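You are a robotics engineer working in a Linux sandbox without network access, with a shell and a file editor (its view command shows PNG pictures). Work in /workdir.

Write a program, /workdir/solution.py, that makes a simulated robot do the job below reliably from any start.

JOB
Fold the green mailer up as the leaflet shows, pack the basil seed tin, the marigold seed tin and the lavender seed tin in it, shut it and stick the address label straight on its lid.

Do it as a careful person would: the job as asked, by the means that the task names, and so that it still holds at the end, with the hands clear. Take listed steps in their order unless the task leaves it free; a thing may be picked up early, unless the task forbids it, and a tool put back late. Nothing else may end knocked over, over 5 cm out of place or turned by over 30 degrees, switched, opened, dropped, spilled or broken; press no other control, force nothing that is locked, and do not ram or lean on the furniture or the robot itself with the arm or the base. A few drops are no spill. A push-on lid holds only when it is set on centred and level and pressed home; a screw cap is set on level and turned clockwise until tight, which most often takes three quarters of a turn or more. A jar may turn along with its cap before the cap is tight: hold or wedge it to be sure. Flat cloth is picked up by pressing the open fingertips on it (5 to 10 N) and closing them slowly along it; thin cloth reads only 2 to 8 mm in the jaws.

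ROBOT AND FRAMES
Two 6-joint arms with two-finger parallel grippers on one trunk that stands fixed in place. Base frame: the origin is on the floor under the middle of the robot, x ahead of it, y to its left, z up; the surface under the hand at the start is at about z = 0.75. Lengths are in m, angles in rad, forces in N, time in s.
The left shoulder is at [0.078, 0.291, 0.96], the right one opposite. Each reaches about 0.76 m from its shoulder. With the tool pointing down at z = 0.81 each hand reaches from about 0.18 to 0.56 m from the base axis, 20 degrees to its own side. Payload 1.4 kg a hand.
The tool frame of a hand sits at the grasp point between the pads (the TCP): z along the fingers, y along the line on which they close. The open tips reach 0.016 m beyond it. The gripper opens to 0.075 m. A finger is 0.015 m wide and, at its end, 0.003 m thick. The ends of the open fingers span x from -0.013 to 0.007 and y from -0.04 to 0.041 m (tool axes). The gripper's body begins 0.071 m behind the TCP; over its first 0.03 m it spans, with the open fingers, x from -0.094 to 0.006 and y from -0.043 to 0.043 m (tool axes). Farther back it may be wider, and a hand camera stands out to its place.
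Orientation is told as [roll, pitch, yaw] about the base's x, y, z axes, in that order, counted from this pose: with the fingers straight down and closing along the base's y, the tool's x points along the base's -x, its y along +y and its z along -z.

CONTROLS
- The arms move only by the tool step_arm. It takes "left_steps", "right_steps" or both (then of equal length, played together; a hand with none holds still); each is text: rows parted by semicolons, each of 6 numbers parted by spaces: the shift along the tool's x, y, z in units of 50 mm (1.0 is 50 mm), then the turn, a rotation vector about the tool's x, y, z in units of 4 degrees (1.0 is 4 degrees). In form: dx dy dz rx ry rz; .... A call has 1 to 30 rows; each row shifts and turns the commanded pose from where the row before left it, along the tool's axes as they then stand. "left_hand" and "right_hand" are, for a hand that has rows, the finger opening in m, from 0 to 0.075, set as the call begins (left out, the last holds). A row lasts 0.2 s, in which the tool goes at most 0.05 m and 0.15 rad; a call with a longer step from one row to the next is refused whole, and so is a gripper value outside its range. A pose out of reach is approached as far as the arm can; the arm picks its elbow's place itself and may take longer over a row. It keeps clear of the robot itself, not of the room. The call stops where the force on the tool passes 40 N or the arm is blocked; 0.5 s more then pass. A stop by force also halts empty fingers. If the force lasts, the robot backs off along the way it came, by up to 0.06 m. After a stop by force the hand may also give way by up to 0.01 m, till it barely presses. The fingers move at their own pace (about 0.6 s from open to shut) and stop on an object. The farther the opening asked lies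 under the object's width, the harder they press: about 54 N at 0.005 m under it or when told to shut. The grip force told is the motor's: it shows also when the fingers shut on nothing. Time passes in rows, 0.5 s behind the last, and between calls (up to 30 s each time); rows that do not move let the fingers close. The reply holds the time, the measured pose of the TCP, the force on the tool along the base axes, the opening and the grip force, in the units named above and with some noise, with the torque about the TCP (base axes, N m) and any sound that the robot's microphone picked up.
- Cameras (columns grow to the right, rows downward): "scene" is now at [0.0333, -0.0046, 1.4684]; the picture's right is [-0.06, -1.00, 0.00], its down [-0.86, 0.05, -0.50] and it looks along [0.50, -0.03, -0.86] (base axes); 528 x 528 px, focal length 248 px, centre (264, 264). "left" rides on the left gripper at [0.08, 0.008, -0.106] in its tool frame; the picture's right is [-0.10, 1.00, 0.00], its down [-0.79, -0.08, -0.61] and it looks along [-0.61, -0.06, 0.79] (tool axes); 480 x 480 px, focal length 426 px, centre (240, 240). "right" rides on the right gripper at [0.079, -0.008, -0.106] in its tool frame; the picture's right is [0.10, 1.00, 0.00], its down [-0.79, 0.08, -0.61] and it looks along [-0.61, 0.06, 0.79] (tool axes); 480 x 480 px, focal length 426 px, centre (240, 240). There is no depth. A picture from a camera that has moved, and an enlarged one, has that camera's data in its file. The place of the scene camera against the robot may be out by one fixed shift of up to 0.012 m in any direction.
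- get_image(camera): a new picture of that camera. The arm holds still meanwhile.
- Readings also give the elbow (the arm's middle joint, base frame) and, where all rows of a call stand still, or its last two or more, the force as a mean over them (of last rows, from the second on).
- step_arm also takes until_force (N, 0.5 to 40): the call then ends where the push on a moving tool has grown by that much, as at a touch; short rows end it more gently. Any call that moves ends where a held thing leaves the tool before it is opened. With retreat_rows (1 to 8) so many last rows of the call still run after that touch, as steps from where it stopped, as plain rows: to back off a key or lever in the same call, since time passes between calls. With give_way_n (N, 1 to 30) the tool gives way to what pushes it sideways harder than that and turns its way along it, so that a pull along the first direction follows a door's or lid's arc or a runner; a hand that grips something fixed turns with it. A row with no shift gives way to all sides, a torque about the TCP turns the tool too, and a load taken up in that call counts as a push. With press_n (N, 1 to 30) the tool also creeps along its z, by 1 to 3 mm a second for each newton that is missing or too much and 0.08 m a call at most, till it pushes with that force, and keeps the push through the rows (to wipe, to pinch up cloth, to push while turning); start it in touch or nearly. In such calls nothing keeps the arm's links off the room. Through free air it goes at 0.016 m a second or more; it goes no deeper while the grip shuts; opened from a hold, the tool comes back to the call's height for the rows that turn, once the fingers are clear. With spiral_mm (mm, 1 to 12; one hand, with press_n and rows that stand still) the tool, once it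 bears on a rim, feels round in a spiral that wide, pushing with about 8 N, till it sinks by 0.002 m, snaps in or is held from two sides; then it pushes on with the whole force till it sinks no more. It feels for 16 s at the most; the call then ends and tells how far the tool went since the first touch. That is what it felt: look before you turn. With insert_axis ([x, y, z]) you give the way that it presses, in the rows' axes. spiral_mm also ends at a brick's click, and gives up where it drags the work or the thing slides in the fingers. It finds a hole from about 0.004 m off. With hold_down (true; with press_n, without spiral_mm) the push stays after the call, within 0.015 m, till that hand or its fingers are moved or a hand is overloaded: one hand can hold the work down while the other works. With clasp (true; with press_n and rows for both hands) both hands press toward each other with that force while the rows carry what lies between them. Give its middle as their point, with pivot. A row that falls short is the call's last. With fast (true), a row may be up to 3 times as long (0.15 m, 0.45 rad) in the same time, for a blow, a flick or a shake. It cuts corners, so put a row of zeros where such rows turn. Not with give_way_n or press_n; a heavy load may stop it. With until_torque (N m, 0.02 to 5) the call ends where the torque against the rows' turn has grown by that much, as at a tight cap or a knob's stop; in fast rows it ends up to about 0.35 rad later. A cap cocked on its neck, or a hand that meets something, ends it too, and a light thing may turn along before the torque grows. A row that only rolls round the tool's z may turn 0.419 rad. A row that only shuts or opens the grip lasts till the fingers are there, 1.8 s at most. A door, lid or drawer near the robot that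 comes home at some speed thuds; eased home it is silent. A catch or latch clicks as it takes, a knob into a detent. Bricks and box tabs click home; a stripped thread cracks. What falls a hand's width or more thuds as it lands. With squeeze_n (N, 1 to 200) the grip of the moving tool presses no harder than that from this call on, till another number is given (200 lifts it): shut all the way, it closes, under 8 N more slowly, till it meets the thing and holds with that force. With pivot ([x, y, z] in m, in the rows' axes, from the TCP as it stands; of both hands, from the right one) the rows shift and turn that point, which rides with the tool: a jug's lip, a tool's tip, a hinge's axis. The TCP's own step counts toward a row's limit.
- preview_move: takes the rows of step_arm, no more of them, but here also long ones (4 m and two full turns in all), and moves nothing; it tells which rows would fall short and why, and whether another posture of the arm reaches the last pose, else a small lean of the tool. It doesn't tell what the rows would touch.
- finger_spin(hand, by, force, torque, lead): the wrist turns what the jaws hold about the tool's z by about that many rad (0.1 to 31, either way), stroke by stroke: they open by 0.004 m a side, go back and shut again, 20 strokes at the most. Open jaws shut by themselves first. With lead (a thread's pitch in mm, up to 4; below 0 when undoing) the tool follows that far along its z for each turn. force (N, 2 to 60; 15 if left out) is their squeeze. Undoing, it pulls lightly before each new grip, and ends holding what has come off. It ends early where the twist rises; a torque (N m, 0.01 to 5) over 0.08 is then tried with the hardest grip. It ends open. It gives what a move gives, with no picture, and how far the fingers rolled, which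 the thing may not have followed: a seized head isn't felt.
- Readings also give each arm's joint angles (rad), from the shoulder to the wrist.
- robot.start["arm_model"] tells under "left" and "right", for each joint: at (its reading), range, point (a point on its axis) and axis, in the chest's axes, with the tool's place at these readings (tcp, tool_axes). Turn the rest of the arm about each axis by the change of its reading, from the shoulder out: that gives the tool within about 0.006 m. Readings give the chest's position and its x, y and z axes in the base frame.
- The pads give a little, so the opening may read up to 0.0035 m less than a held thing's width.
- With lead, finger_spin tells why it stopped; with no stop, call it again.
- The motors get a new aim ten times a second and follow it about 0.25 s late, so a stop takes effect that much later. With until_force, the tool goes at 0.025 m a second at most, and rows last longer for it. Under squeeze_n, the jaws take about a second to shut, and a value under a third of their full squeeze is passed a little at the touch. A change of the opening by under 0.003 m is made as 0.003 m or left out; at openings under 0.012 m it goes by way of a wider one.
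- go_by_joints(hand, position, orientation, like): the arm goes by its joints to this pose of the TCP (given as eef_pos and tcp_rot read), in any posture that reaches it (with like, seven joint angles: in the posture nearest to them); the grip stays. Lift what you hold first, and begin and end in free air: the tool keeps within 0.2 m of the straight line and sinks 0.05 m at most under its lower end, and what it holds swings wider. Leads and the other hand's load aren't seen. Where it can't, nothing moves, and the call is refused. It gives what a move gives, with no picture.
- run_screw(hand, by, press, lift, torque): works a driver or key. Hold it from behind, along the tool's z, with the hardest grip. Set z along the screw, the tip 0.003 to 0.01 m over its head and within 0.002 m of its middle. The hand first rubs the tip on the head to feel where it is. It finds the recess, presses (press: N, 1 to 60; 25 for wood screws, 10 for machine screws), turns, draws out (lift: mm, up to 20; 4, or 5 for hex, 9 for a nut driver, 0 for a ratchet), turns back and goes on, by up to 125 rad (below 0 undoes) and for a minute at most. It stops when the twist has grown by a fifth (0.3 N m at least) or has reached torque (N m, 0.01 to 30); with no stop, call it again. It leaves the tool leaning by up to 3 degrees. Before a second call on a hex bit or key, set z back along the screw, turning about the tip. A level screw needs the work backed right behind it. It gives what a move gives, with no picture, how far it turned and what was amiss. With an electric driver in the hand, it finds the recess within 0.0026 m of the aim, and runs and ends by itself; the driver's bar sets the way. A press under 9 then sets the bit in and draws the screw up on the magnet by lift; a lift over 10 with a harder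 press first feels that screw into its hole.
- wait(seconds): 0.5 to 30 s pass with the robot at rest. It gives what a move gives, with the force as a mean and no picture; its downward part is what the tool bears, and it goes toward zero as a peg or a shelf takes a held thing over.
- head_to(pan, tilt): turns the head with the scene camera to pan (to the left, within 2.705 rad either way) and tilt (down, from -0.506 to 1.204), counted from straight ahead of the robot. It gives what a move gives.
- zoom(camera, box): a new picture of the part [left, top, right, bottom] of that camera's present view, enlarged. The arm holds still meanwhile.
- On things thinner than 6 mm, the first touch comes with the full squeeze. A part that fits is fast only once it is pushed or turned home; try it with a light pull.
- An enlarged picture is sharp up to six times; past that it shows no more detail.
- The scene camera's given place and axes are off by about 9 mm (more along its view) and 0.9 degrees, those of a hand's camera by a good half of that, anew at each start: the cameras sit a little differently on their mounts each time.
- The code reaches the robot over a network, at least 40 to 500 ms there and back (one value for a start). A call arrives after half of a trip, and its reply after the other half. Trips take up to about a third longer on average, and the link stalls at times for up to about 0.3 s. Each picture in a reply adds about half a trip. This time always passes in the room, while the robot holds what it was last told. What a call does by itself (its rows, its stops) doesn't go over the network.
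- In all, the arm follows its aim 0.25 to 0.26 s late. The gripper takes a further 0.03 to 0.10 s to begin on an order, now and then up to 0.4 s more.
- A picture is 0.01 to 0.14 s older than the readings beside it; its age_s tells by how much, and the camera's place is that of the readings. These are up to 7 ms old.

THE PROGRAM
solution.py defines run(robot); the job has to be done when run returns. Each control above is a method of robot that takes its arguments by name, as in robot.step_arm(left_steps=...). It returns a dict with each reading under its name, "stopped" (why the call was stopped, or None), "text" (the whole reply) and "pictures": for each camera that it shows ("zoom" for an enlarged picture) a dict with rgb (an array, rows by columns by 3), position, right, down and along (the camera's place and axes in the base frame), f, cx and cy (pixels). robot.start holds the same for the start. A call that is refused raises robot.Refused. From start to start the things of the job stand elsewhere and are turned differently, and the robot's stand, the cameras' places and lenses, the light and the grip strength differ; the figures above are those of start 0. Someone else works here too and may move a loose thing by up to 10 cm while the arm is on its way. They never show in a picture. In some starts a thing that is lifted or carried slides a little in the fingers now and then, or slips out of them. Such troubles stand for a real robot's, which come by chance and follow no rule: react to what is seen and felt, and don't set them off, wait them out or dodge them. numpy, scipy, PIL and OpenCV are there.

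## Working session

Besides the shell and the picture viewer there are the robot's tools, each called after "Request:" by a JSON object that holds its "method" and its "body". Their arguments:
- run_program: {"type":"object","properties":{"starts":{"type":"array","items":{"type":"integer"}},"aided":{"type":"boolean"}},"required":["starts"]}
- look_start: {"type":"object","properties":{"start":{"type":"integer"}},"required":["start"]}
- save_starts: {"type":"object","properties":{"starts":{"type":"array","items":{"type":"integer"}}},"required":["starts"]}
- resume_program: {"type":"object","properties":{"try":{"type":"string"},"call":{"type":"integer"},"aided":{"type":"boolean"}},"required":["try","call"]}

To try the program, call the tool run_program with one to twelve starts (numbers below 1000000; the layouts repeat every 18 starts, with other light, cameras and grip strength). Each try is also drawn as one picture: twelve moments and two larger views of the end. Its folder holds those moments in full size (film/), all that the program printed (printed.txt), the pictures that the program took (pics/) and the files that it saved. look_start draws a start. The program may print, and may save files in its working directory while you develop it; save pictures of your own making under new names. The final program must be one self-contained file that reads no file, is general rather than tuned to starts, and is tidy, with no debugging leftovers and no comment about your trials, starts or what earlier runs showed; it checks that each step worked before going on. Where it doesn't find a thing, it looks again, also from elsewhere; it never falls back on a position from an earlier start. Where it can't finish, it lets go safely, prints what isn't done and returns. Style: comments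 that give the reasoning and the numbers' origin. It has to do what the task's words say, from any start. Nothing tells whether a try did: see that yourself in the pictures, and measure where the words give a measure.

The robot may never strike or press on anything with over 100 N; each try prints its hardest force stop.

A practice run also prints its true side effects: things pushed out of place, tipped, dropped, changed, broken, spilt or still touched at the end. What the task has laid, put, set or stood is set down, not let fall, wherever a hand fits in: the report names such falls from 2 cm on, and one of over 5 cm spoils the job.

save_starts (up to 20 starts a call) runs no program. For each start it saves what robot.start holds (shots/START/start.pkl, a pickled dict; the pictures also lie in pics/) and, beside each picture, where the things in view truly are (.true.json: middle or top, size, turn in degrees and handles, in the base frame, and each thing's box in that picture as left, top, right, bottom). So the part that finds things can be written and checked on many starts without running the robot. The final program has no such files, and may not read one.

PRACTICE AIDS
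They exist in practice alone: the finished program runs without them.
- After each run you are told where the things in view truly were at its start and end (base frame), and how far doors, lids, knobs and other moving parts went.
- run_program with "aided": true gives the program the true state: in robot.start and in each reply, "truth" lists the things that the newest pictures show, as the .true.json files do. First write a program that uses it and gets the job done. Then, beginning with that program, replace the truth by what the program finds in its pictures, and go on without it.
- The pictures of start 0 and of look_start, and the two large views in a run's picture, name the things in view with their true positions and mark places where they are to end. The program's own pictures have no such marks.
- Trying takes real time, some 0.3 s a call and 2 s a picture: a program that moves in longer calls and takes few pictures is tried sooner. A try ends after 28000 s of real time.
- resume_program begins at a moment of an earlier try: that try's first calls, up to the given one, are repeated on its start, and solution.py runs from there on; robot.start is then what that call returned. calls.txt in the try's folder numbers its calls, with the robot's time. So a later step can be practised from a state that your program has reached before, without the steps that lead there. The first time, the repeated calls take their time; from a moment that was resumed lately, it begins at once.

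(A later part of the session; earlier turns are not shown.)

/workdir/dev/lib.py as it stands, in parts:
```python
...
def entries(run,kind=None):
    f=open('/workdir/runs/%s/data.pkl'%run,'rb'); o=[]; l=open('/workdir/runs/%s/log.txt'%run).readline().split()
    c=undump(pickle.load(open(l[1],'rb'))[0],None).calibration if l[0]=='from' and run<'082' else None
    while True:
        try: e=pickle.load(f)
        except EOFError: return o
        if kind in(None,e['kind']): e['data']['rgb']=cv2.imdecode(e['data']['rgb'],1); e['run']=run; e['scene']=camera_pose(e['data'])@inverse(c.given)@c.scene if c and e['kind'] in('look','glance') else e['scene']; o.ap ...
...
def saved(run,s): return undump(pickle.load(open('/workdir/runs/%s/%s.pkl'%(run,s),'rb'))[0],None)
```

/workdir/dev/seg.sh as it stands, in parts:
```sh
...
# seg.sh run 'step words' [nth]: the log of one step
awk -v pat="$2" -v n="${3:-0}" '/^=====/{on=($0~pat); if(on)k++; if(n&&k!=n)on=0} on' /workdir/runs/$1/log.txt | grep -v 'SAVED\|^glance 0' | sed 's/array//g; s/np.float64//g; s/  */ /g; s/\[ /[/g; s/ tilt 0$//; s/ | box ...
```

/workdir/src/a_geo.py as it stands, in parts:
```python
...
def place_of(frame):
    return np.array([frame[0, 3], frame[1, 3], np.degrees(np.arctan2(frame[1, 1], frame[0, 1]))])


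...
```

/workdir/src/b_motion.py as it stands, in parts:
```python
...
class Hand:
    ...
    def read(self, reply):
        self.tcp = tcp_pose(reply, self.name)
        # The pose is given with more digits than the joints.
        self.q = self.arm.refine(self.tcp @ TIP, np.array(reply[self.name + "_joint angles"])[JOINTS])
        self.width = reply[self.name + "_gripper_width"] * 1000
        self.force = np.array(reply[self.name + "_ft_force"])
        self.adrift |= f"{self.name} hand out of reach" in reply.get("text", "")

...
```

```bash
cd /workdir; grep -n 'class \|def ' src/b_motion.py; sed -n '/^class Role/,$p' src/b_motion.py
```

```text
5:def block(centre, size):
14:def mailer_blocks(frame, angles, above=-np.inf):
29:def hand_balls(width):
34:def placed(balls, at):
38:def arm_balls(arm, q, width):
48:def apart(a, b):
52:class Obstacles:
53:    def __init__(self, blocks, balls=np.array([[0, 0, 0, 0.0]])):
56:    def distance(self, centres, radii=0):
65:    def clearance(self, arm, q, width):
72:def find_route(arm, start, goal, width, obstacles):
74:    def clearance(q):
79:    def free(a, b):
112:def card_points(angles):
118:def grid(*axes):
122:class Role:
126:    def __init__(self, side, poses, force=0, how=None):
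132:def teams(workers, helpers, room=14):
138:def alone(*roles):
142:class Placer:
146:    def __init__(self, arms, things, edge, angles):
152:    def on_table(self, places):
157:    def bound(self, role, places):
170:    def whole_arm(self, role, place):
192:    def together(self, team, place, known):
200:    def bounds(self, part, places):
205:    def cast(self, parts, place, bounds=None, least=0):
222:    def best(self, parts, near):
241:    def way(self, start, goal, grips):
250:        def merit(ratings):
269:def between(a, b, step, twist):
276:class Hand:
280:    def __init__(self, start, side):
285:    def read(self, reply):
293:    def start_anew(self):
299:    def tip(self):
303:    def wanted(self):
307:    def lag(self):
310:    def aims(self, goals, push, trim):
323:    def row(self, aim):
327:    def corrected_trim(self, limit, free=None):
338:class Body:
341:    def __init__(self, robot):
345:    def call(self, control, **arguments):
355:    def play(self, goals, widths={}, pushes={}, trims={}, **options):
389:    def joint_goals(self, paths, step):
400:    def move(self, paths, step=12, widths={}, pushes={}, keep=False):
405:    def follow(self, paths, limit, step=8, rows=2, free=None, widths={}, pushes={}):
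412:    def settle(self, side, limit=4, within=1.2, rounds=3, free=None):
420:    def press(self, side, force, rows=5):
424:    def grip(self, side, width, squeeze=200):
428:    def obstacles(self, side, blocks):
432:    def travel(self, side, goal, blocks, width=None):
class Role:
    """What a hand does in a part of a step: the telling poses (box frame) with their openings, the
    force with which it presses down in the first of them, and what the step needs to carry it out."""

    def __init__(self, side, poses, force=0, how=None):
        self.side, self.poses, self.force, self.how, self.tip = side, poses, force, how, poses[0][0]
        self.balls = np.vstack([placed(hand_balls(width), tip) for tip, width in poses])
        self.key = side, self.tip.round(1).tobytes()


def teams(workers, helpers, room=14):
    """The pairs of roles that leave so much room between the hands or, if there are none, any room."""
    rooms = {(a, b): apart(a.balls, b.balls) for a in workers for b in helpers if a.side != b.side}
    return [team for team in rooms if rooms[team] > room] or [team for team in rooms if rooms[team] > 3]


def alone(*roles):
    return [(role,) for role in roles]


class Placer:
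    """Rates places (x, y, yaw) of the mailer for a step. A step has parts, and each part is a list of
    the teams that could do it. A rating of 1 is ample room, 0 is none."""

    def __init__(self, arms, things, edge, angles):
        self.arms, self.things, self.edge = arms, Obstacles([*ROBOT, *things]), edge
        self.card, self.robot = card_points(angles), Obstacles(ROBOT)
        # The floor may overhang the table's edge until the folded lid brings the weight forward.
        self.footing = [(x, y, 0) for x in (-35, 35) for y in (-50 if tuck_folded(angles) else -20, 50)]

    def on_table(self, places):
        frames = box_frame(*places.T)
        supported = apply(frames, self.footing)[..., 0].min(-1) - self.edge
        return np.minimum(1 + supported / 15, .3 + self.things.distance(apply(frames, self.card)) / 20)

    def bound(self, role, places):
        """Ratings of the hand and the joints; quick, for many places at once."""
        frames, arm, rating = box_frame(*places.T), self.arms[role.side], np.ones(len(places))
        for tip, _ in role.poses:
            left = rating > 0
            rating[left] = np.minimum(rating[left], arm.closed_form(frames[left] @ tip)[1] / .3)
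        if role.force:  # it needs the table under it, and it comes and goes from above
            tips = frames @ role.tip
            rating = np.min([rating, (tips[:, 0, 3] - self.edge - 5) / 25, .25 + arm.closed_form(shift(0, 0, 70) @ tips)[1] / .2], 0)
        left = rating > 0
        rating[left] = np.minimum(rating[left], self.things.distance(apply(frames[left], role.balls[:, :3]), role.balls[:, 3]) / 25)
        return rating

    def whole_arm(self, role, place):
        """The rating of the rest of the arm, and the balls that the hand and the forearm fill."""
        frame, arm, rating, filled = box_frame(*place), self.arms[role.side], 1, []
        tray = Obstacles([block(frame @ shift(0, 0, 25), (174, 108, 52))])
        for tip, width in role.poses:
            q = arm.closed_form(frame @ tip)[0] - arm.offset
            hand, fore, upper = arm_balls(arm, q, width)
            filled.append((hand, fore))
            rating = min(rating, self.things.distance(fore[:, :3], fore[:, 3]) / 25, apart(upper, hand) / 25, apart(hand[-3:], fore[3:]) / 15,
                         ((fore[:, 2] - fore[:, 3]).min() - TABLE_Z) / 25, tray.distance(fore[:, :3], fore[:, 3]) / 15)
            if tip[2, 3] < 15 or tip is role.tip:
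                # Near its base an arm is so stiff that a touch some mm too deep stops it; 0.6 mm per N is ample.
                j = arm.jacobian(q)[0][:3]
                rating = min(rating, (np.linalg.eigvalsh(j / STIFFNESS @ j.T)[0] - .1) / .5)
            # The robot checks the aim, which lies far below a hand that presses, and it goes by its readings.
            if tip is role.tip:
                q = q - role.force * j[2] / STIFFNESS
                rating = min(rating, .4 + min((q - arm.range[:, 0]).min(), (arm.range[:, 1] - q).min()) / .15)
            aimed = placed(hand_balls(width), arm.chain(q)[0] @ TIP)
            rating = min(rating, .2 + self.robot.distance(aimed[:, :3], aimed[:, 3]) / 20)
        return rating, *map(np.vstack, zip(*filled))

    def together(self, team, place, known):
        """The rating of a team's arms; known keeps those of single roles at this place."""
        known.update({role: self.whole_arm(role, place) for role in team if role not in known})
        ratings, hands, fores = zip(*[known[role] for role in team])
        if len(team) == 1 or min(ratings) < 0:
            return min(ratings)
        return min(*ratings, apart(fores[0], np.vstack([hands[1], fores[1]])) / 20, apart(hands[0], fores[1]) / 20)

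    def bounds(self, part, places):
        """A row of bounds for each team."""
        known = {role: self.bound(role, places) for role in {role for team in part for role in team}}
        return np.array([np.minimum(known[team[0]], known[team[-1]]) for team in part])

    def cast(self, parts, place, bounds=None, least=0):
        """The rating of a place, and the best team for each part. Of teams that are as good, the first."""
        rating, chosen = 1, []
        for part, bound in zip(parts, bounds or [self.bounds(part, place[None])[:, 0] for part in parts]):
            top, best, known = least, None, {}
            for k in np.argsort(-bound, kind="stable"):
                if min(bound[k], rating) <= top or len(known) > (25 if bounds else 200):
                    break
                score = min(bound[k], self.together(part[k], place, known))
                if score > top:
                    top, best = score, part[k]
            if not best:
                return 0, None
            rating = min(rating, top)
            chosen.append(best)
        return rating, chosen

    def best(self, parts, near):
        """The best place and its rating; of equally good ones, the nearest."""
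        best, top, rated = near, -np.inf, 0
        coarse = grid(np.arange(self.edge + 20, 520, 14), np.arange(-300, 170, 16), np.arange(-108, 61, 6))
        for fine in (False, True):
            places = best + grid(*np.outer([5, 6, 2], np.arange(-2, 3))) if fine else coarse
            places = places[self.on_table(places) > 0]
            for part in parts:
                places = places[self.bounds(alone(*{team[0] for team in part}), places).max(0) > 0]
            bounds = [self.bounds(part, places) for part in parts]
            bound = np.min([self.on_table(places)] + [b.max(0) for b in bounds], 0)
            cost = np.hypot(*(places - near)[:, :2].T) / 1500 + np.abs(places - near)[:, 2] / 400
            for k in np.argsort(cost - bound)[:120]:
                if bound[k] - cost[k] > top:
                    rating = min(bound[k], self.cast(parts, places[k], [b[:, k] for b in bounds], max(0, top + cost[k]))[0])
                    if rating > 0 and rating - cost[k] > top:
                        best, top, rated = places[k], rating - cost[k], rating
        return best, rated

    def way(self, start, goal, grips):
        """Places that lead round the other things toward goal, as far as one of the teams reaches, and that team."""
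        vias = (start + goal) / 2 + grid(*np.outer([25, 25, (goal - start)[2] / 10], np.arange(-4, 5)))
        f = np.linspace(0, 1, 13)[:, None, None]
        ways = np.swapaxes((1 - f) ** 2 * start + 2 * f * (1 - f) * (2 * vias - (start + goal) / 2) + f ** 2 * goal, 0, 1)
        lack = 1 - np.minimum(self.on_table(ways.reshape(-1, 3)), 1).reshape(len(ways), -1)
        length = np.linalg.norm(np.diff(ways, axis=1) * [1, 1, 2], axis=2).sum(1)
        way = ways[np.argmin((lack ** 2).sum(1) + length / 300)]

        def merit(ratings):
            ratings = np.minimum.accumulate(ratings)
            count = (ratings > .15).sum()
            return count + min(ratings[count - 1], .6) if count else 0

        bounds, top, best, known = self.bounds(grips, way), 2, None, [{} for _ in way]
        for k in sorted(range(len(grips)), key=lambda k: -merit(bounds[k])):
            if merit(bounds[k]) > top:
                for i in range(0, int(merit(bounds[k])), 2):
                    bounds[k, i] = min(bounds[k, i], self.together(grips[k], way[i], known[i]))
                if merit(bounds[k]) > top:
                    top, best = merit(bounds[k]), grips[k]
        if not best:
            raise Trouble("the mailer can't be moved from where it lies")
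        return way[:int(top)], best


# ---------------------------------------------------------------- moving

def between(a, b, step, twist):
    """Poses after a up to b, at most step mm and twist degrees apart."""
    distance, angle = gap(a, b)
    n = max(1, int(np.ceil(max(distance / step, angle / twist))))
    return [blend(a, b, k / n) for k in range(1, n + 1)]


class Hand:
    """One arm's readings and orders. Its soft, sticky joints are aimed beyond where they are to go:
    by the slack, by what the wanted push bends them, and by a trim learnt from the readings."""

    def __init__(self, start, side):
        self.arm, self.side, self.name, self.adrift = Arm(start, side), side, NAME[side], False
        self.read(start)
        self.start_anew()

    def read(self, reply):
        self.tcp = tcp_pose(reply, self.name)
        # The pose is given with more digits than the joints.
        self.q = self.arm.refine(self.tcp @ TIP, np.array(reply[self.name + "_joint angles"])[JOINTS])
        self.width = reply[self.name + "_gripper_width"] * 1000
        self.force = np.array(reply[self.name + "_ft_force"])
        self.adrift |= f"{self.name} hand out of reach" in reply.get("text", "")

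    def start_anew(self):
        """After a stop, the robot counts rows from where the hand was, which may be 15 mm from where it has come to rest."""
        self.aim, self.goal, self.target, self.adrift = self.tcp, self.q, self.q, True
        self.lead, self.trim, self.push = np.zeros(6), np.zeros(6), np.zeros(3)  # lead is the share of the slack, -1 to 1

    @property
    def tip(self):
        return self.arm.tip(self.q)

    @property
    def wanted(self):
        return self.arm.tip(self.goal)

    @property
    def lag(self):
        return self.wanted[:3, 3] - self.tip[:3, 3]

    def aims(self, goals, push, trim):
        """TCP aims for a run of joint goals; push and trim fade to their new values over five rows."""
        aims = []
        for k, goal in enumerate(goals, 1):
            f = min(1, k / min(5, len(goals)))
            force = self.push + f * (push - self.push)
            target = goal + self.trim + f * (trim - self.trim) + force @ self.arm.jacobian(goal)[0][:3] / STIFFNESS
            slack = SLACK + SLACK_BY_LOAD * np.abs(self.arm.gravity(goal))
            self.lead, self.target = np.clip(self.lead + 8 * (target - self.target) / slack, -1, 1), target
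            aims.append(self.arm.chain(target + self.lead * slack)[0])
        self.goal, self.push, self.trim = goals[-1], push, trim
        return aims

    def row(self, aim):
        step, self.aim = inverse(self.aim) @ aim, aim
        return " ".join(f"{v:.5f}" for v in np.r_[step[:3, 3] / 50, np.degrees(log_rot(step[:3, :3])) / 4])

    def corrected_trim(self, limit, free=None):
        """The trim that takes up what the hand lacks (but not along free), pushing with limit N at most."""
        j, _ = self.arm.jacobian(self.q)
        error = j @ (self.goal - self.q)
        if free is not None:
            error[:3] -= free * (error[:3] @ free)
        trim = self.trim + .8 * np.linalg.solve(j, error)
        force = np.linalg.solve(j.T, STIFFNESS * trim)[:3]
        return trim * min(1, limit / (np.linalg.norm(force) + 1e-9))


class Body:
    """Moves of one or both hands. Poses are those of the fingertips, in the base frame."""

    def __init__(self, robot):
        self.robot, self.clicks = robot, 0
        self.hands = {side: Hand(robot.start, side) for side in (RIGHT, LEFT)}

    def call(self, control, **arguments):
        try:
            reply = getattr(self.robot, control)(**arguments)
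        except self.robot.Refused as refusal:
            raise Trouble(f"a move was refused: {refusal}")
        for hand in self.hands.values():
            hand.read(reply)
        self.clicks += "".join(re.findall("heard:.*", reply["text"])).count("click")
        return reply

    def play(self, goals, widths={}, pushes={}, trims={}, **options):
        """Plays lists of joint goals, a row each. Pushes stay until changed, trims end unless given."""
        count = max(map(len, goals.values()))
        aims = {side: self.hands[side].aims(run + run[-1:] * (count - len(run)), np.array(pushes.get(side, self.hands[side].push), float),
                                            trims.get(side, np.zeros(6))) for side, run in goals.items()}
        options.update({NAME[side] + "_hand": width / 1000 for side, width in widths.items()})
        hitches = 0
        while count:
            rows, numbers = {side: [] for side in aims}, []
            for k in range(count):
                # A call has up to 30 rows, each up to 50 mm and 8.6 degrees long.
                legs = {side: (self.hands[side].aim, run[k]) for side, run in aims.items()}
                parts = max(len(between(*leg, 48, 8.3)) for leg in legs.values())
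                if len(numbers) + parts > 30:
                    break
                numbers += [k] * parts
                for side, leg in legs.items():
                    rows[side] += [self.hands[side].row(blend(*leg, (i + 1) / parts)) for i in range(parts)]
            stop = self.call("step_arm", **options, **{NAME[side] + "_steps": ";".join(run) for side, run in rows.items()})["stopped"]
            done = numbers[-1] + 1
            if stop and hitches < 3 and ("left the tool" in stop or not any(f"{NAME[side]} hand" in stop for side in goals)):
                # Card that gives way in the jaws ends a call, and so does a jolt of the hand that holds the
                # mailer down. Both hands then lose their aims, and take them up again.
                row = re.search(r"row (\d+)", stop)
                done, hitches = numbers[min(int(row[1]), len(numbers)) - 1] if row else 0, hitches + 1
                for side, hand in self.hands.items():
                    aims.setdefault(side, [hand.aim] * count)
                    hand.aim, hand.adrift = hand.tcp, True
            elif stop:
                for hand in self.hands.values():
                    hand.start_anew()
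                raise Trouble(f"a move was stopped: {stop}")
            aims, count = {side: run[done:] for side, run in aims.items()}, count - done

    def joint_goals(self, paths, step):
        """Straight legs through each hand's poses; both hands take each leg in the same time."""
        paths = {side: [self.hands[side].wanted] + (p if isinstance(p, list) else [p]) for side, p in paths.items()}
        goals = {side: [] for side in paths}
        for k in range(max(map(len, paths.values())) - 1):
            legs = {side: (p + p[-1:] * (k + 1))[k:k + 2] for side, p in paths.items()}
            n = max(len(between(*leg, step, min(step * .4, 7))) for leg in legs.values())
            for side, leg in legs.items():
                goals[side] += [self.hands[side].arm.solve(blend(*leg, (i + 1) / n)) for i in range(n)]
        return goals

    def move(self, paths, step=12, widths={}, pushes={}, keep=False):
        """step is the way per row of 0.2 s; keep retains the trims."""
        goals = {side: run + run[-1:] for side, run in self.joint_goals(paths, step).items()}
        self.play(goals, widths, pushes, {side: self.hands[side].trim * keep for side in paths})

    def follow(self, paths, limit, step=8, rows=2, free=None, widths={}, pushes={}):
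        """Moves against a resistance: a few rows at a time, each time making up for the lag."""
        goals = self.joint_goals(paths, step)
        for first in range(0, max(map(len, goals.values())), rows):
            self.play({side: run[first:first + rows] for side, run in goals.items()}, {} if first else widths, pushes,
                      {side: self.hands[side].corrected_trim(limit, free) for side in paths})

    def settle(self, side, limit=4, within=1.2, rounds=3, free=None):
        hand = self.hands[side]
        for _ in range(rounds):
            lag = hand.lag if free is None else hand.lag - free * (hand.lag @ free)
            if np.linalg.norm(lag) < within:
                break
            self.play({side: [hand.goal] * 2}, trims={side: hand.corrected_trim(limit, free)})

    def press(self, side, force, rows=5):
        hand = self.hands[side]
        self.play({side: [hand.goal] * rows}, pushes={side: force}, trims={side: hand.trim})

    def grip(self, side, width, squeeze=200):
        hand = self.hands[side]
        self.play({side: [hand.goal] * (6 if squeeze < 200 else 3)}, {side: width}, trims={side: hand.trim}, squeeze_n=squeeze)

    def obstacles(self, side, blocks):
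        other = self.hands[-side]
        return Obstacles(blocks, np.vstack(arm_balls(other.arm, other.q, other.width)))

    def travel(self, side, goal, blocks, width=None):
        """Through free air to a pose or to joint angles, round the blocks and the other arm."""
        hand = self.hands[side]
        goal = hand.arm.solve(goal) if np.ndim(goal) == 2 else np.array(goal, float)
        route = find_route(hand.arm, hand.goal, goal, max(hand.width, width or 0), self.obstacles(side, blocks))
        goals = []
        for a, b in zip([hand.goal] + route, route):
            fine = np.linspace(a, b, 40)
            tcps = [hand.arm.chain(q)[0] for q in fine]
            # Rows of 35 mm or 7 degrees, and no joint faster than 0.12 rad a row.
            rows = np.cumsum([0] + [max(*(gap(s, t) / np.array([35, 7])), np.abs(fine[1] - a).max() / .12, 1e-6)
                                    for s, t in zip(tcps, tcps[1:])])
            goals += [a + (b - a) * f for f in np.interp(np.linspace(0, rows[-1], int(rows[-1]) + 2), rows, np.linspace(0, 1, 40))]
        self.play({side: goals + [goal]}, {} if width is None else {side: width}, {side: np.zeros(3)})
        if hand.adrift or np.abs(hand.q - goal).max() > .08:
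            # After a stop or a row cut short, the robot counts on from elsewhere; an absolute order sets that right.
            tcp = hand.arm.chain(goal)[0]
            self.call("go_by_joints", hand=hand.name, position=list(tcp[:3, 3] / 1000), like=list(np.insert(goal, 2, 0)),
                      orientation=list(Rotation.from_matrix(tcp[:3, :3] @ DOWN).as_euler("xyz")))
            hand.aim, hand.lead, hand.adrift = tcp, np.zeros(6), False
            if np.abs(hand.q - goal).max() > .08:
                raise Trouble(f"the {hand.name} hand did not get where it was sent")
```

```bash
cd /workdir; cat > /tmp/t1.py <<'E'
exec(open('/workdir/dev/lib.py').read())
import os
for run in sys.argv[1:]:
    E=entries(run); last=None; print(run)
    for i,e in enumerate(E):
        t=e['truth'].get('seed tin tray'); m=e['truth'].get('green mailer')
        if t:
            s=(t['centre'],t['yaw'])
            if s!=last: print('  ',i,e['kind'],e['doing'],s, m and (m['centre'],m['yaw']+90))
            last=s
E
python3 /tmp/t1.py $(ls runs | grep '^08[3-9]')
```

```text
Traceback (most recent call last):
  File "/tmp/t1.py", line 4, in <module>
    E=entries(run); last=None; print(run)
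  File "<string>", line 5, in entries
FileNotFoundError: [Errno 2] No such file or directory: '/workdir/runs/083_start27/data.pkl'
```

```bash
cd /workdir; for d in runs/08[3-9]*; do echo "## $d $(grep -o 'edge [0-9]*' $d/log.txt)"; awk '/^===== fold up the back/{exit} /^place|^     |^seen/{print}' $d/log.txt | sed 's/array//g; s/np.float64//g; s/[(),]//g; s/\.0//g; s/\.\([] ]\)/\1/g; s/  */ /g; s/\] [A-Za-z].*/]/' | tr '\n' '|' | cut -c1-900; echo; done
```

```text
## runs/083_start27 

## runs/083_start35 

## runs/083_start36 

## runs/083_start40 

## runs/084_start109 edge 276
edge 
seen [404 -32 28]|place [404 -32 28] 0.34 [413 -34 22] 10| 0 [ 0 15] 7 [-19 1] 7| -1 [ 2 -33] 2 [ 29 -10] 15|seen [407 -27 28]|place [407 -27 28] 0.33 [413 -28 22] 10| 0 [ 6 12] 8 [-15 -3] 8| -1 [-11 -26] -1 [12 -3] 16|seen [396 -30 20]|place [396 -30 20] 0.59|seen [397 -29 21]|

## runs/084_start111 edge 322
edge 
seen [464 -67 -3] |place [464 -67 -3] 10|seen [463 -67 -3]|

## runs/084_start116 edge 375
seen [476 -5 17] |place [476 -5 17] 0.49 [489 -6 16] 10| 0 [-29 1] 6 [-27 -2] 9| -1 [22 -0] 16 [26 2] 20|seen [477 -6 17] |place [477 -6 17] 0.53 [489 -6 16] 10| 0 [-29 3] 9 [-28 1] 8| -1 [23 -3] 21 [27 -1] 22|seen [480 -5 16] |place [480 -5 16] 0.67|seen [481 -5 16]|

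## runs/084_start121 edge 232
edge 
edge 
seen [ 376 -158 -29]|place [ 376 -158 -29] 00 [ 379 -152 -2] 10| 0 [-11 -1] 7 [ 7 -5] 10| 4 [-15 1] 10 [ 7 -2] 8| 8 [0 2] 16 [-5 -1] 7| -1 [-7 0] 7 [1 1] 13|seen [ 385 -154 -8]|place [ 385 -154 -8] 0.98|seen [ 386 -154 -8]|

## runs/085_start130 edge 216
edge 
edge 
edge 
seen [ 335 -225 -21] |place [ 335 -225 -21] 00 [ 373 -242 32] 10| 0 [10 -1] 10 [ 5 -2] 8| 4 [-41 5] 0 [ 4 -1] 8| 8 [137 -24] 9 [ 17 -10] 10| 12 [-78 11] 7 [-4 34] 0|seen [ 293 -216 -16]|place [ 293 -216 -16] 00 [ 373 -242 32] 10| 0 [11 -4] 5 [1 1] 14| 4 [-42 7] 1 [ 3 21] 2|seen [ 277 -217 -22]|place [ 277 -217 -22] 00 [ 373 -242 32] 10| 0 [-4 -2] 9 [5 6] 6| 4 [ 2 -4] 10 [-12 -7] 12| 8 [-3 -4] 6 [ 8 14] 11| 12 [-0 -5] 10 [-16 -10] 10| 16 [ 3 -3] 9 [ 8 19] 10| 20 [ -4 -11] 6 [-19 -11] 12| 24 [2 2] 9 [ 3 17] 10| -1 [2 1] 6 [-4 12] 16|seen [ 367 -252 22]|place [ 367 -252 22] 0.65|seen [ 368 -249 21]|place [ 368 -249 21] 0.63|seen [ 372 -250 24]|

## runs/085_start134 edge 376
edge 
seen [477 -4 17]|place [477 -4 17] 0.50 [490 -6 16] 10| 0 [-22 4] 10 [-16 2] 8| -1 [-5 1] 16 [-1 1] 13|seen [490 -6 16]|place [490 -6 16] 10|seen [491 -5 16]|

## runs/085_start140 edge 216
seen [ 352 -129 10]|place [ 352 -129 10] 0.24 [ 366 -130 42] 10| 0 [8 2] 9 [3 2] 9| 4 [-17 -8] 6 [3 3] 8| 8 [ 2 -0] 12 [ 3 -1] 11| -1 [1 3] 7 [-3 -4] 10|seen [ 363 -131 33]|place [ 363 -131 33] 0.68|seen [ 363 -131 34]|

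## runs/085_start143 edge 375
seen [ 486 -145 -26]|place [ 486 -145 -26] 0.89|seen [ 487 -146 -25]|

## runs/086_start154 edge 277
edge 
seen [387 55 -26]|place [387 55 -26] 0.80|seen [388 56 -27]|

## runs/086_start156 edge 322
edge 
edge 
seen [ 439 -141 -29]|place [ 439 -141 -29] 10|seen [ 441 -143 -28]|

## runs/086_start159 edge 225
edge 
seen [ 330 -119 -5] |place [ 330 -119 -5] 00 [ 385 -134 36] 10| 0 [-28 2] 2 [ 7 19] 1| 4 [ -7 -11] 12 [ -1 -11] 16| 8 [-10 6] 8 [ 5 37] -0| 12 [ 8 -19] 11 [ -2 -28] 15| -1 [-5 27] 9 [ 3 48] 0|seen [ 388 -148 22]|place [ 388 -148 22] 0.61|seen [ 388 -148 23]|

## runs/086_start160 edge 324
edge 
edge 
edge 
edge 
edge 
seen [ 445 -107 4]|place [ 445 -107 4] 10|seen [ 445 -106 4]|

## runs/087_start164 edge 261
seen [399 -4 -39] |place [399 -4 -39] 0.59 [412 -6 -38] 10|seen [395 -7 -38]|place [395 -7 -38] 0.47 [412 -6 -38] 10|seen [388 -12 -37]|place [388 -12 -37] 0.21 [412 -12 -38] 10|seen [383 -16 -37]|place [383 -16 -37] 0.23 [412 -18 -36] 10|seen [375 -19 -36]|place [375 -19 -36] 0.33 [412 -18 -36] 10|seen [369 -24 -35]|place [369 -24 -35] 0.37 [412 -22 -36] 10|seen [365 -26 -35]|

## runs/087_start168 edge 322
edge 
edge 
seen [445 -32 10] |place [445 -32 10] 10|seen [446 -31 9]|

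## runs/087_start169 edge 335
edge 
seen [478 -81 -29]|place [478 -81 -29] 10|seen [480 -83 -28]|

## runs/087_start173 edge 221
edge 
seen [362 48 18] |place [362 48 18] 0.33 [353 52 -48] 10| 0 [12 2] 7 [-3 -1] 10| 4 [6 3] 9 [-8 0] 7| 8 [9 1] 8 [ 6 -0] 11| 12 [ 4 -6] 4 [-21 7] 3| 16 [-2 3] 11 [ 4 -5] 14| 20 [ 5 -16] 8 [-11 6] 4| -1 [-1 29] 13 [ 2 -3] 15|seen [338 49 -28]|place [338 49 -28] 0.47 [348 52 -48] 10| 0 [16 11] 8 [-26 14] 5| 4 [ 9 -7] 8 [ 38 -12] 14| -1 [-21 24] 1 [-57 19] -0|seen [331 52 -42]|place [331 52 -42] 0.67|seen [333 50 -42]|place [333 50 -42] 0.70|seen [333 50 -43]|

## runs/088_start164 edge 261
edge 
edge 
seen [399 -4 -39]|place [399 -4 -39] 0.20 [422 -2 -38] 10| 0 [-21 3] 6 [-15 -5] 9| -1 [21 2] 16 [17 8] 13|seen [411 -5 -40]|place [411 -5 -40] 0.66|seen [376 58 -33]|place [376 58 -33] 0.77|seen [377 59 -33]|

## runs/088_start169 edge 335
edge 
edge 
seen [478 -81 -29]|place [478 -81 -29] 10|seen [481 -85 -26]|

## runs/088_start185 edge 272
edge 
edge 
seen [ 414 -175 -29] |place [ 414 -175 -29] 0.80|seen [ 413 -174 -29]|place [ 413 -174 -29] 0.42 [ 419 -152 -28] 10| 0 [-10 -13] 6 [ -7 -19] 6| -1 [13 13] 15 [11 16] 10|seen [ 413 -165 -30]|place [ 413 -165 -30] 0.76|seen [ 414 -165 -29]|

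## runs/088_start197 edge 373
seen [ 485 -145 -26]|place [ 485 -145 -26] 0.89|seen [ 486 -144 -25]|

## runs/089_start197 edge 373
edge 
seen [ 484 -145 -25] |place [ 484 -145 -25] 0.89|seen [ 486 -146 -25]|

## runs/089_start204 edge 317
edge 
seen [442 -32 10]|place [442 -32 10] 10|seen [442 -32 9]|

## runs/089_start207 edge 194
edge 
seen [ 293 -100 19] |place [ 293 -100 19] 00 [ 345 -102 50] 10| 0 [-29 -7] 2 [ 6 -19] 9| 4 [-1 -3] 13 [0 6] 7| 8 [-16 -2] 4 [ 12 -11] 11| 12 [3 1] 12 [1 1] 6| -1 [1 5] 6 [ 1 -1] 10|seen [330 -93 39]|place [330 -93 39] 0.52 [ 345 -102 50] 10| 0 [-26 -7] 5 [14 -3] 9| -1 [53 11] 23 [-41 10] -0|seen [ 286 -135 66]|place [ 286 -135 66] 00 [ 350 -108 52] 10| 0 [-26 3] 4 [-17 5] 5| 4 [ 4 -2] 12 [13 -1] 12| 8 [-28 4] 5 [-32 -0] 4| 12 [42 -6] 18 [ 20 -11] 19| 16 [-60 -8] -0 [-47 4] -1| -1 [40 7] 18 [ 19 -11] 15|seen [320 -97 49]|place [320 -97 49] 0.31|seen [321 -97 49]|

## runs/089_start212 edge 216
edge 
seen [ 352 -131 11]|place [ 352 -131 11] 00 [ 366 -130 42] 10| 0 [-21 -6] 5 [5 3] 7| 4 [ 2 -0] 12 [-2 -4] 8| 8 [-16 -9] 6 [8 5] 8| -1 [5 6] 16 [ 1 -6] 17|seen [ 364 -129 30]|place [ 364 -129 30] 0.59 [ 366 -130 42] 10| 0 [-28 -15] 4 [15 23] 0| -1 [32 12] 16 [ 1 -25] 19|seen [ 374 -129 28]|place [ 374 -129 28] 0.60|seen [ 372 -128 27]|place [ 372 -128 27] 0.61|seen [ 372 -127 27]|
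grep: runs/083_start27/log.txt: No such file or directory
awk: fatal: cannot open file `runs/083_start27/log.txt' for reading: No such file or directory
grep: runs/083_start35/log.txt: No such file or directory
awk: fatal: cannot open file `runs/083_start35/log.txt' for reading: No such file or directory
grep: runs/083_start36/log.txt: No such file or directory
awk: fatal: cannot open file `runs/083_start36/log.txt' for reading: No such file or directory
grep: runs/083_start40/log.txt: No such file or directory
awk: fatal: cannot open file `runs/083_start40/log.txt' for reading: No such file or directory
```

```bash
cd /workdir; python3 /tmp/t1.py $(ls runs | grep '^08[5-9]') 2>&1 | cut -c1-170
```

```text
Traceback (most recent call last):
  File "/tmp/t1.py", line 4, in <module>
    E=entries(run); last=None; print(run)
  File "<string>", line 5, in entries
FileNotFoundError: [Errno 2] No such file or directory: '/workdir/runs/085_start130/data.pkl'
```

```bash
cd /workdir; python3 /tmp/t1.py $(ls runs/*/data.pkl | cut -d/ -f2) 2>&1 | cut -c1-170; df -h /workdir | tail -1
```

```text
Traceback (most recent call last):
  File "/tmp/t1.py", line 4, in <module>
    E=entries(run); last=None; print(run)
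  File "<string>", line 5, in entries
FileNotFoundError: [Errno 2] No such file or directory: '/workdir/runs/009_start3/log.txt'
/dev/vda        252G  3.5G   78G   5% /
```

```bash
cd /workdir; python3 /tmp/t1.py $(ls runs/08*/data.pkl | cut -d/ -f2) 2>&1 | cut -c1-170
```

```text
080_start40
   0 look fold up the front wall ([0.394, 0.142, 0.765], -90.0) ([0.365, -0.235, 0.751], 14.0)
081_start27
   0 look fold up the front wall ([0.358, 0.22, 0.765], -85.0) ([0.343, -0.099, 0.751], 39.0)
082_start27
   0 look  ([0.358, 0.22, 0.765], -85.0) ([0.296, -0.103, 0.751], 18.0)
082_start35
   0 look  ([0.548, 0.169, 0.765], -86.0) ([0.482, -0.14, 0.751], -25.0)
082_start36
   0 look  ([0.444, 0.288, 0.765], -89.0) ([0.395, -0.069, 0.751], -18.0)
082_start40
   0 look  ([0.394, 0.142, 0.765], -90.0) ([0.336, -0.229, 0.751], -21.0)
084_start109
   0 cal  ([0.442, 0.298, 0.765], -85.0) ([0.396, -0.032, 0.751], 28.0)
084_start111
   0 cal  ([0.514, 0.238, 0.765], -87.0) ([0.461, -0.066, 0.751], -3.0)
084_start116
   0 cal  ([0.549, 0.336, 0.765], -82.0) ([0.47, -0.003, 0.751], 17.0)
084_start121
   0 cal  ([0.397, 0.158, 0.765], -91.0) ([0.365, -0.153, 0.751], -28.0)
085_start140
   0 cal  ([0.389, 0.199, 0.765], -88.0) ([0.353, -0.132, 0.751], 10.0)
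085_start143
   4 cal  ([0.548, 0.169, 0.765], -86.0) ([0.482, -0.14, 0.751], -25.0)
086_start156
   0 cal  ([0.511, 0.234, 0.765], -94.0) ([0.434, -0.145, 0.751], -30.0)
086_start159
   0 cal  ([0.402, 0.19, 0.765], -88.0) ([0.328, -0.122, 0.751], -5.0)
086_start160
   0 cal  ([0.515, 0.209, 0.765], -92.0) ([0.442, -0.103, 0.751], 5.0)
087_start164
   0 cal  ([0.453, 0.347, 0.765], -95.0) ([0.408, -0.004, 0.751], -39.0)
087_start173
   0 cal  ([0.402, 0.38, 0.765], -90.0) ([0.358, 0.045, 0.751], 18.0)
088_start197
   0 cal  ([0.548, 0.169, 0.765], -86.0) ([0.482, -0.14, 0.751], -25.0)
089_start197
   0 cal  ([0.548, 0.169, 0.765], -86.0) ([0.482, -0.14, 0.751], -25.0)
089_start204
   0 cal  ([0.508, 0.251, 0.765], -90.0) ([0.444, -0.03, 0.751], 10.0)
089_start207
   0 cal  ([0.358, 0.22, 0.765], -85.0) ([0.296, -0.103, 0.751], 18.0)
   46 look fold in the right front ear ([0.318, 0.248, 0.765], -96.0) ([0.415, -0.003, 0.751], -7.0)
   48 look fold in the right front ear ([0.313, 0.246, 0.765], -99.0) ([0.409, -0.041, 0.751], -1.0)
089_start212
   0 cal  ([0.389, 0.199, 0.765], -88.0) ([0.353, -0.132, 0.751], 10.0)
```

```bash
cd /workdir; sed -n 112,150p runs/089_start207/log.txt | cut -c1-170; cat src/e_eyes.py; cat > /tmp/t2.py <<'E'
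exec(open('/workdir/dev/lib.py').read())
for s in range(1,14):
    j=saved('089_start207','s%d'%s); b=j.things['tray']; print(s,b[0][:3,3] if hasattr(b[0],'shape') and b[0].shape==(4,4) else b, b[1], place_of(j.frame))
E
python3 /tmp/t2.py
```

```text
place [370.  35. -99.] 0.60
glance 0 |  | box [2 0] 1 tilt 0
squeezed -2.6 slid 11.0 R p=[  2 230  -3] lag=[-5 -4  4] rot=2 F=[-2 -1 20] w=51.2 |  | box [2 0] 1 tilt 0
pried R p=[ -1 226  10] lag=[-2 -5  8] rot=1 F=[-2  3 15] w=41.5 | tuck=31 | box [2 0] 1 tilt 0
pry rest R p=[ -5 225  44] lag=[ 2 -4  0] rot=1 F=[ 0 -1 -1] w=74.0 | tuck=12 | box [2 0] 1 tilt 0
touch z=2.1 R p=[ -4 246  12] lag=[-2  1 -2] rot=0 F=[0 4 6] w=41.0 |  | box [2 0] 1 tilt 0
under R p=[ -6 233  14] lag=[0 0 1] rot=0 F=[1 0 0] w=41.0 |  | box [2 0] 1 tilt 0
   [m0 #8]
lifted R p=[ -7 174 137] lag=[0 0 1] rot=0 F=[ 0  1 -1] w=41.3 L p=[-40 -18  -4] lag=[-5  2  7] rot=2 F=[-2  2 19] w=0.0 | back=29 lid=14 tuck=19 | box [2 0] 1 tilt 0
pinched R p=[-12 157  92] lag=[-2  2  0] rot=1 F=[ 0 -1  0] w=1.5 | back=26 lid=27 tuck=4 | box [2 0] 1 tilt 0
felt -14.007053848451449 196.55179757834387
set R p=[-12  42 114] lag=[-1  0  0] rot=0 F=[4 4 4] w=1.3 L p=[-40 -18  -4] lag=[-6  3  7] rot=2 F=[-1  1 19] w=0.0 | back=146 lid=-75 tuck=-0 Lbe=-18 | box [2 0] 1 tilt
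back R p=[-11 116 120] lag=[-2  0  2] rot=1 F=[-1 -1  0] w=1.3 | back=88 lid=-38 Lbe=-8 | box [ 2 -1] 1 tilt 0
   [m0 #9]
seen [369.  35. -99.] front=88 back=81 lid=-38 tuck=6 Rfe=-12 Rbe=-9 Lfe=-13 Lbe=-19 Li=2
look | front=88 back=80 lid=-37 tuck=6 Rfe=-12 Lfe=-13 Lbe=-8 | box [ 1 -1] 1 tilt 0
===== fold in the right front ear
SAVED s7 call 370 t=788
place [369.  35. -99.] 0.00 [411.   0.  -6.] 0.10
glance 0 |  | box [ 1 -1] 1 tilt 0
pinched R p=[-34 -52  22] lag=[-1 -2  4] rot=1 F=[1 0 0] w=1.5 |  | box [1 1] 1 tilt 0
slid R p=[-33 -55  26] lag=[-1  0  0] rot=0 F=[1 1 0] w=1.5 | front=86 | box [-1  0] -0 tilt 2
   [m0 #10]
seen [412.   0.  -7.] front=87 back=80 lid=-39 tuck=5 Rfe=-11 Rbe=-10 Lfe=-12 Lbe=-10 Li=5 Lw=2
look | front=86 back=78 lid=-38 tuck=6 Rfe=-12 Lfe=-13 Lbe=-8 | box [-1 -1] 1 tilt 0
===== fold in the right front ear
SAVED s8 call 392 t=839
place [412.   0.  -7.] 0.11 [406. -38.   0.] 0.47
glance 0 |  | box [-1 -1] 1 tilt 0
pinched R p=[-34 -55  27] lag=[-1  0 -1] rot=1 F=[1 0 2] w=1.5 |  | box [ 0 -3] -0 tilt 0
slid R p=[-34 -54  26] lag=[-1 -1  0] rot=0 F=[0 0 2] w=1.5 |  | box [-1 -1] -0 tilt 0
   [m0 #11]
seen [406. -37.  -1.] front=87 back=80 lid=-39 tuck=6 Rfe=-11 Rbe=-10 Lfe=-13 Lbe=-10 Li=2 Lw=2
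look | front=87 back=78 lid=-38 tuck=6 Rfe=-12 Lfe=-13 Lbe=-8 | box [0 0] 0 tilt 0
===== fold in the right front ear
SAVED s9 call 412 t=897
place [406. -37.  -1.] 0.45
glance 0 |  | box [0 0] 0 tilt 0
behind R p=[116 -74  11] lag=[0 0 0] rot=1 F=[ 0 -1  0] w=0.0 |  | box [0 0] 0 tilt 0


# ---------------------------------------------------------------- keeping track

WORKPLACE = np.array([420, -60, TABLE_Z])  # the middle of what the two arms reach
ALL_OVER = [WORKPLACE + (0, y, 0) for y in (0, 330, -280)]


class Watcher(Body):
    """Knows the room. frame and angles are the mailer as it was last seen, or as a step should have left it."""

    def __init__(self, robot):
        super().__init__(robot)
        self.arms = {side: hand.arm for side, hand in self.hands.items()}
        self.frame, self.angles, self.seen_angles = None, dict.fromkeys(PANELS, 0), dict.fromkeys(PANELS, 0)
        self.calibration, self.packed, self.peeled, self.on_lid, self.sighted = None, set(), False, None, {}
        # Until the table has been seen, the hands keep above anything that may stand on it.
        self.table, self.things = block((700, 0, TABLE_Z + 30), (1000, 3000, 200)), {}

    def blocks(self):
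        mailer = [] if self.frame is None else mailer_blocks(self.frame, self.angles)
        return [self.table, *ROBOT, *self.things.values(), *mailer]

    def park(self, *sides):
        for side in sides:
            hand = self.hands[side]
            if np.abs(hand.goal - PARKED).max() > .01:
                try:
                    self.travel(side, PARKED, self.blocks())
                except Trouble:
                    # The mailer may not be as it was expected; from higher up it matters less.
                    with suppress(Trouble):
                        self.move({side: shift(0, 0, 60) @ hand.tip})
                    self.travel(side, PARKED, [self.table, *ROBOT, *self.things.values()])

    def zoom(self, point, half):
        """An enlarged scene picture that spans half to either side of a point."""
        lens, seen = self.robot.start["pictures"]["scene"], apply(inverse(self.calibration.scene), point)
        size = len(lens["rgb"])
        radius = int(np.clip(half * lens["f"] / seen[2], size / 12, size / 2))
        u, v = np.clip(seen[:2] / seen[2] * lens["f"] + (lens["cx"], lens["cy"]), radius, size - radius).astype(int).tolist()
        data = self.robot.zoom(camera="scene", box=[u - radius, v - radius, u + radius, v + radius])["pictures"]["zoom"]
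        self.last = data  #D
        return Picture(data, self.calibration.scene)

    def overview(self):
        return self.zoom(WORKPLACE, 660)

    def hand_picture(self, side):
        """A picture of the hand's camera, and the joint readings that go with it."""
        arm, data = self.arms[side], self.robot.get_image(camera=NAME[side])["pictures"][NAME[side]]
        q = arm.refine(camera_pose(data) @ inverse(arm.lens) @ TIP, self.hands[side].q)
        q = q - PLAY * self.hands[side].lead
        self.last = data  #D
        return Picture(data, arm.camera(q)), q

    def view_from_hand(self, side, point, beyond=0):
        """A picture from the arm's side that has the point, or one so far beyond it, above the fingers.
        The hand leans as much as it must to get there. None if it can't."""
        toward = unit([*(self.arms[side].foot - point[:2]), 0])
        for slope in (.3, .6, .9):
            with suppress(Trouble):
                self.travel(side, hand_pose(point - beyond * toward, Z + slope * toward, toward) @ shift(44, 0, -184), self.blocks(), 75)
                picture, _ = self.hand_picture(side)
                self.park(side)
                return picture
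        self.park(side)

    def views(self, half, points):
        """Pictures of the points with each point: the scene camera's and, if they don't serve, a hand's."""
        for point in points:
            yield self.zoom(point, half), point
        for point in points:
            picture = self.view_from_hand(LEFT if point[1] > 0 else RIGHT, point)
            if picture:
                yield picture, point

    def seek(self, what, find, half, points):
        for picture, point in self.views(half, points):
            found = find(picture, point)
            if found is not None:
                return found
        raise Trouble(f"the {what} is nowhere to be seen")

    def sight_blank(self):
        """Finds the flat blank with the scene camera, and tells whether it still lies where it lay."""
        for half in (290, 330, 260, 400):
            frame = find_mailer(self.overview(), {}, range(-180, 180, 6))
            picture = self.zoom(apply(frame, (0, 60, 0)), half)
            frame, _ = refine_mailer(picture, frame, {}, (20, 12, 6, 3))
            fit = fit_camera(picture, frame, 12)
            if fit:
                frame = box_frame(*place_of(self.calibration.scene @ inverse(fit[0])))
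                if self.frame is not None and (gap(frame, self.frame) < np.array([4, 1])).all():
                    return True
                self.calibration.new_place(frame, *fit)
                self.frame = self.calibration.frame
                return False
        raise Trouble("the flat mailer is not in view")

    def calibrate(self, side):
        """The readings put a hand up to 25 mm from where it is, so each arm views the blank from many sides."""
        for _ in range(3):
            known = len(self.calibration.views)
            for q in survey_views(self.arms[side], self.frame, self.obstacles(side, self.blocks()), 16):
                try:
                    self.travel(side, q, self.blocks())
                except Trouble:
                    continue
                self.call("wait", seconds=.5)
                picture, q = self.hand_picture(side)
                fit = fit_camera(picture, self.frame, 45 if len(self.calibration.views) < known + 3 else 20)
                callog(self, side, picture, q, fit)  #D
                if fit:
                    self.calibration.add(side, q, *fit)
                    self.frame = self.calibration.frame
            self.park(side)
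            count = len(self.calibration.views)
            if not self.sight_blank():
                self.calibration.forget(known, count)
                self.frame = self.calibration.frame
            elif count - known >= 10:
                return
        raise Trouble(f"the {NAME[side]} arm could not be measured against the mailer")

    def see_room(self):
        """The table's edge, and what the arms and the mailer have to keep away from."""
        picture = self.overview()
        self.edge, self.backdrop = find_table_edge(picture, self.frame), (blind_spots(picture, self.frame), picture.f, picture.centre)
        self.table = block((self.edge + 500, 0, TABLE_Z - 50), (1000, 3000, 100))
        self.things["leaflet"] = block((find_leaflet(picture, self.frame) + 70, 0, TABLE_Z + 150), (140, 1000, 400))
        self.note(self.seek("tray", lambda picture, _: find_tray(picture), 660, ALL_OVER), None)
        self.note(None, self.seek("label", lambda picture, point: find_label(picture, point, 650, TABLE_Z + FEEDER_TOP), 660, ALL_OVER))

    def note(self, tray, label):
        """New poses of the tray and of the label on its feeder; None for one that was not seen."""
        if tray is not None:
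            self.tray, self.things["tray"] = tray, block(tray @ shift(0, 0, 20), (TRAY_SIDE + 6, TRAY_SIDE + 6, 42))
        if label is not None:
            self.label, self.things["feeder"] = label, block(label @ shift(24, 0, -FEEDER_TOP / 2), (145, 120, FEEDER_TOP))

    def survey(self):
        self.park(RIGHT, LEFT)
        self.call("head_to", pan=-.08, tilt=1.05)  # toward the workplace
        self.calibration = Calibration(self.arms, camera_pose(self.robot.get_image(camera="scene")["pictures"]["scene"]))
        self.sight_blank()
        self.see_room()
        for side in (RIGHT, LEFT):
            self.calibrate(side)
        self.see_room()

    def look(self):
        """With the hands out of the way, sees where the things are and how far the mailer has got."""
        self.park(RIGHT, LEFT)
        picture = self.overview()
        self.note(find_tray(picture), None if self.peeled else find_label(picture, self.label[:3, 3], 170, TABLE_Z + FEEDER_TOP))
        pixels = np.argwhere(picture.mailer())[:, ::-1]
        middle = picture.cast((pixels.min(0) + pixels.max(0)) / 2, TABLE_Z)
        self.watched = middle, np.ptp(pixels, axis=0).max() / 2 / picture.scale(middle) + 45
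        picture = self.zoom(*self.watched)
        self.was_green = cv2.dilate(picture.green.astype(np.uint8), disc(6 * picture.scale(middle))) > 0
        guesses = [self.angles] + [self.seen_angles] * (self.angles != self.seen_angles)
        before = self.frame, [dict(guess) for guess in guesses], picture.taken_over(*self.backdrop)  #D
        tracker = Tracker(picture, picture.taken_over(*self.backdrop))
        self.frame, self.angles = tracker.track(self.frame, guesses)
        if self.packed and self.angles["lid"] > 35:
            scene = self.last  #D
            self.see_lid(picture)
            self.last = scene  #D
        looklog(self, picture, *before)  #D
        self.seen_angles = dict(self.angles)
        if tuck_folded(self.angles) and self.angles["lid"] < 20:
            inside = find_tins(picture, self.frame[:3, 3], 75, 2)
            self.packed |= {name for name, foot in inside.items() if (np.abs(apply(inverse(self.frame), foot)[:2]) < (68, 42)).all()}

    def see_lid(self, picture):
        """To the scene camera, a lid that has sprung up by 40 degrees has much the outline of a shut one. The
        hand whose arm stands more to the mailer's side tells them apart."""
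        for side in sorted(self.arms, key=lambda side: -abs(unit(self.arms[side].foot - self.frame[:2, 3]) @ self.frame[:2, 0])):
            aside = self.view_from_hand(side, apply(self.frame, (0, 0, 80)), 80)
            if aside:
                was = self.angles["lid"]  #D
                keep(self, 'aside', cam=aside.place); shot(self.last, 'aside')  #D
                self.angles = lid_by_outline(aside, self.frame, self.angles)
                say('aside', NAME[side], 'lid', self.angles["lid"], 'tuck %.0f' % self.angles["tuck"], 'tracker %.0f' % was)  #D
                break
        if 90 - self.angles["lid"] <= TUCKED_IN:
            self.frame, self.angles = nearly_shut(picture, self.frame, self.angles)
        self.on_lid = find_label(picture, apply(self.frame, LABEL_AT), 90, TABLE_Z + LABEL_AT[2])

    def glance(self):
        """Someone may move the mailer while a hand is on its way. The arms hide some green, but add none."""
        picture = self.zoom(*self.watched)
        scale = picture.scale(self.watched[0])
        near = cv2.dilate(picture.silhouette(self.frame, self.angles).astype(np.uint8), disc(40 * scale)) > 0
        area = tidy(picture.green & near & ~self.was_green, 0, 1.5 * scale).sum() / scale ** 2
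        glancelog(self, area)  #D
        if area > 250:
            raise Trouble("the mailer has been moved")

    def confirm(self, what, point, seen):
        """The same for a thing that the scene camera had at point; seen holds what the hand's camera has found there.
        That camera may be dazzled, so a thing that is still at the same point on the next try is taken without it."""
        unmoved = np.linalg.norm(self.sighted.get(what, 0) - point) < 4
        self.sighted[what] = point
        say('confirm', what, [(other - point).round() for other in seen])  #D
        if not unmoved and not any(np.linalg.norm(other - point) < 11 for other in seen):
            raise Trouble(f"the {what} is not seen where it was")
1 [ 192.4 -369.8 -770. ] [88. 88. 21.] [ 292.9 -100.1   18.8]
2 [ 192.4 -369.6 -770. ] [88. 88. 21.] [330.4 -92.8  39.1]
3 [ 192.4 -369.8 -770. ] [88. 88. 21.] [ 286.1 -135.    66.1]
4 [ 191.4 -370.4 -770. ] [88. 88. 21.] [320.3 -97.2  49. ]
5 [ 192.3 -369.8 -770. ] [88. 88. 21.] [320.8 -96.9  49.2]
6 [ 193.4 -369.2 -770. ] [88. 88. 21.] [369.9  34.8 -98.9]
7 [ 193.4 -369.3 -770. ] [88. 88. 21.] [368.8  34.8 -99.1]
8 [-279.2  287.  -770. ] [88. 88. 21.] [411.9   0.1  -7.2]
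9 [-292.9  265.8 -770. ] [88. 88. 21.] [405.5 -37.   -0.7]
10 [-292.9  265.8 -770. ] [88. 88. 21.] [405.2 -36.9  -0.7]
11 [-291.7  267.1 -770. ] [88. 88. 21.] [372.8 -54.4  -5.1]
12 [-292.9  265.8 -770. ] [88. 88. 21.] [372.8 -54.1  -5.2]
13 [-292.6  265.7 -770. ] [88. 88. 21.] [ 320.2 -176.   -20.4]
```

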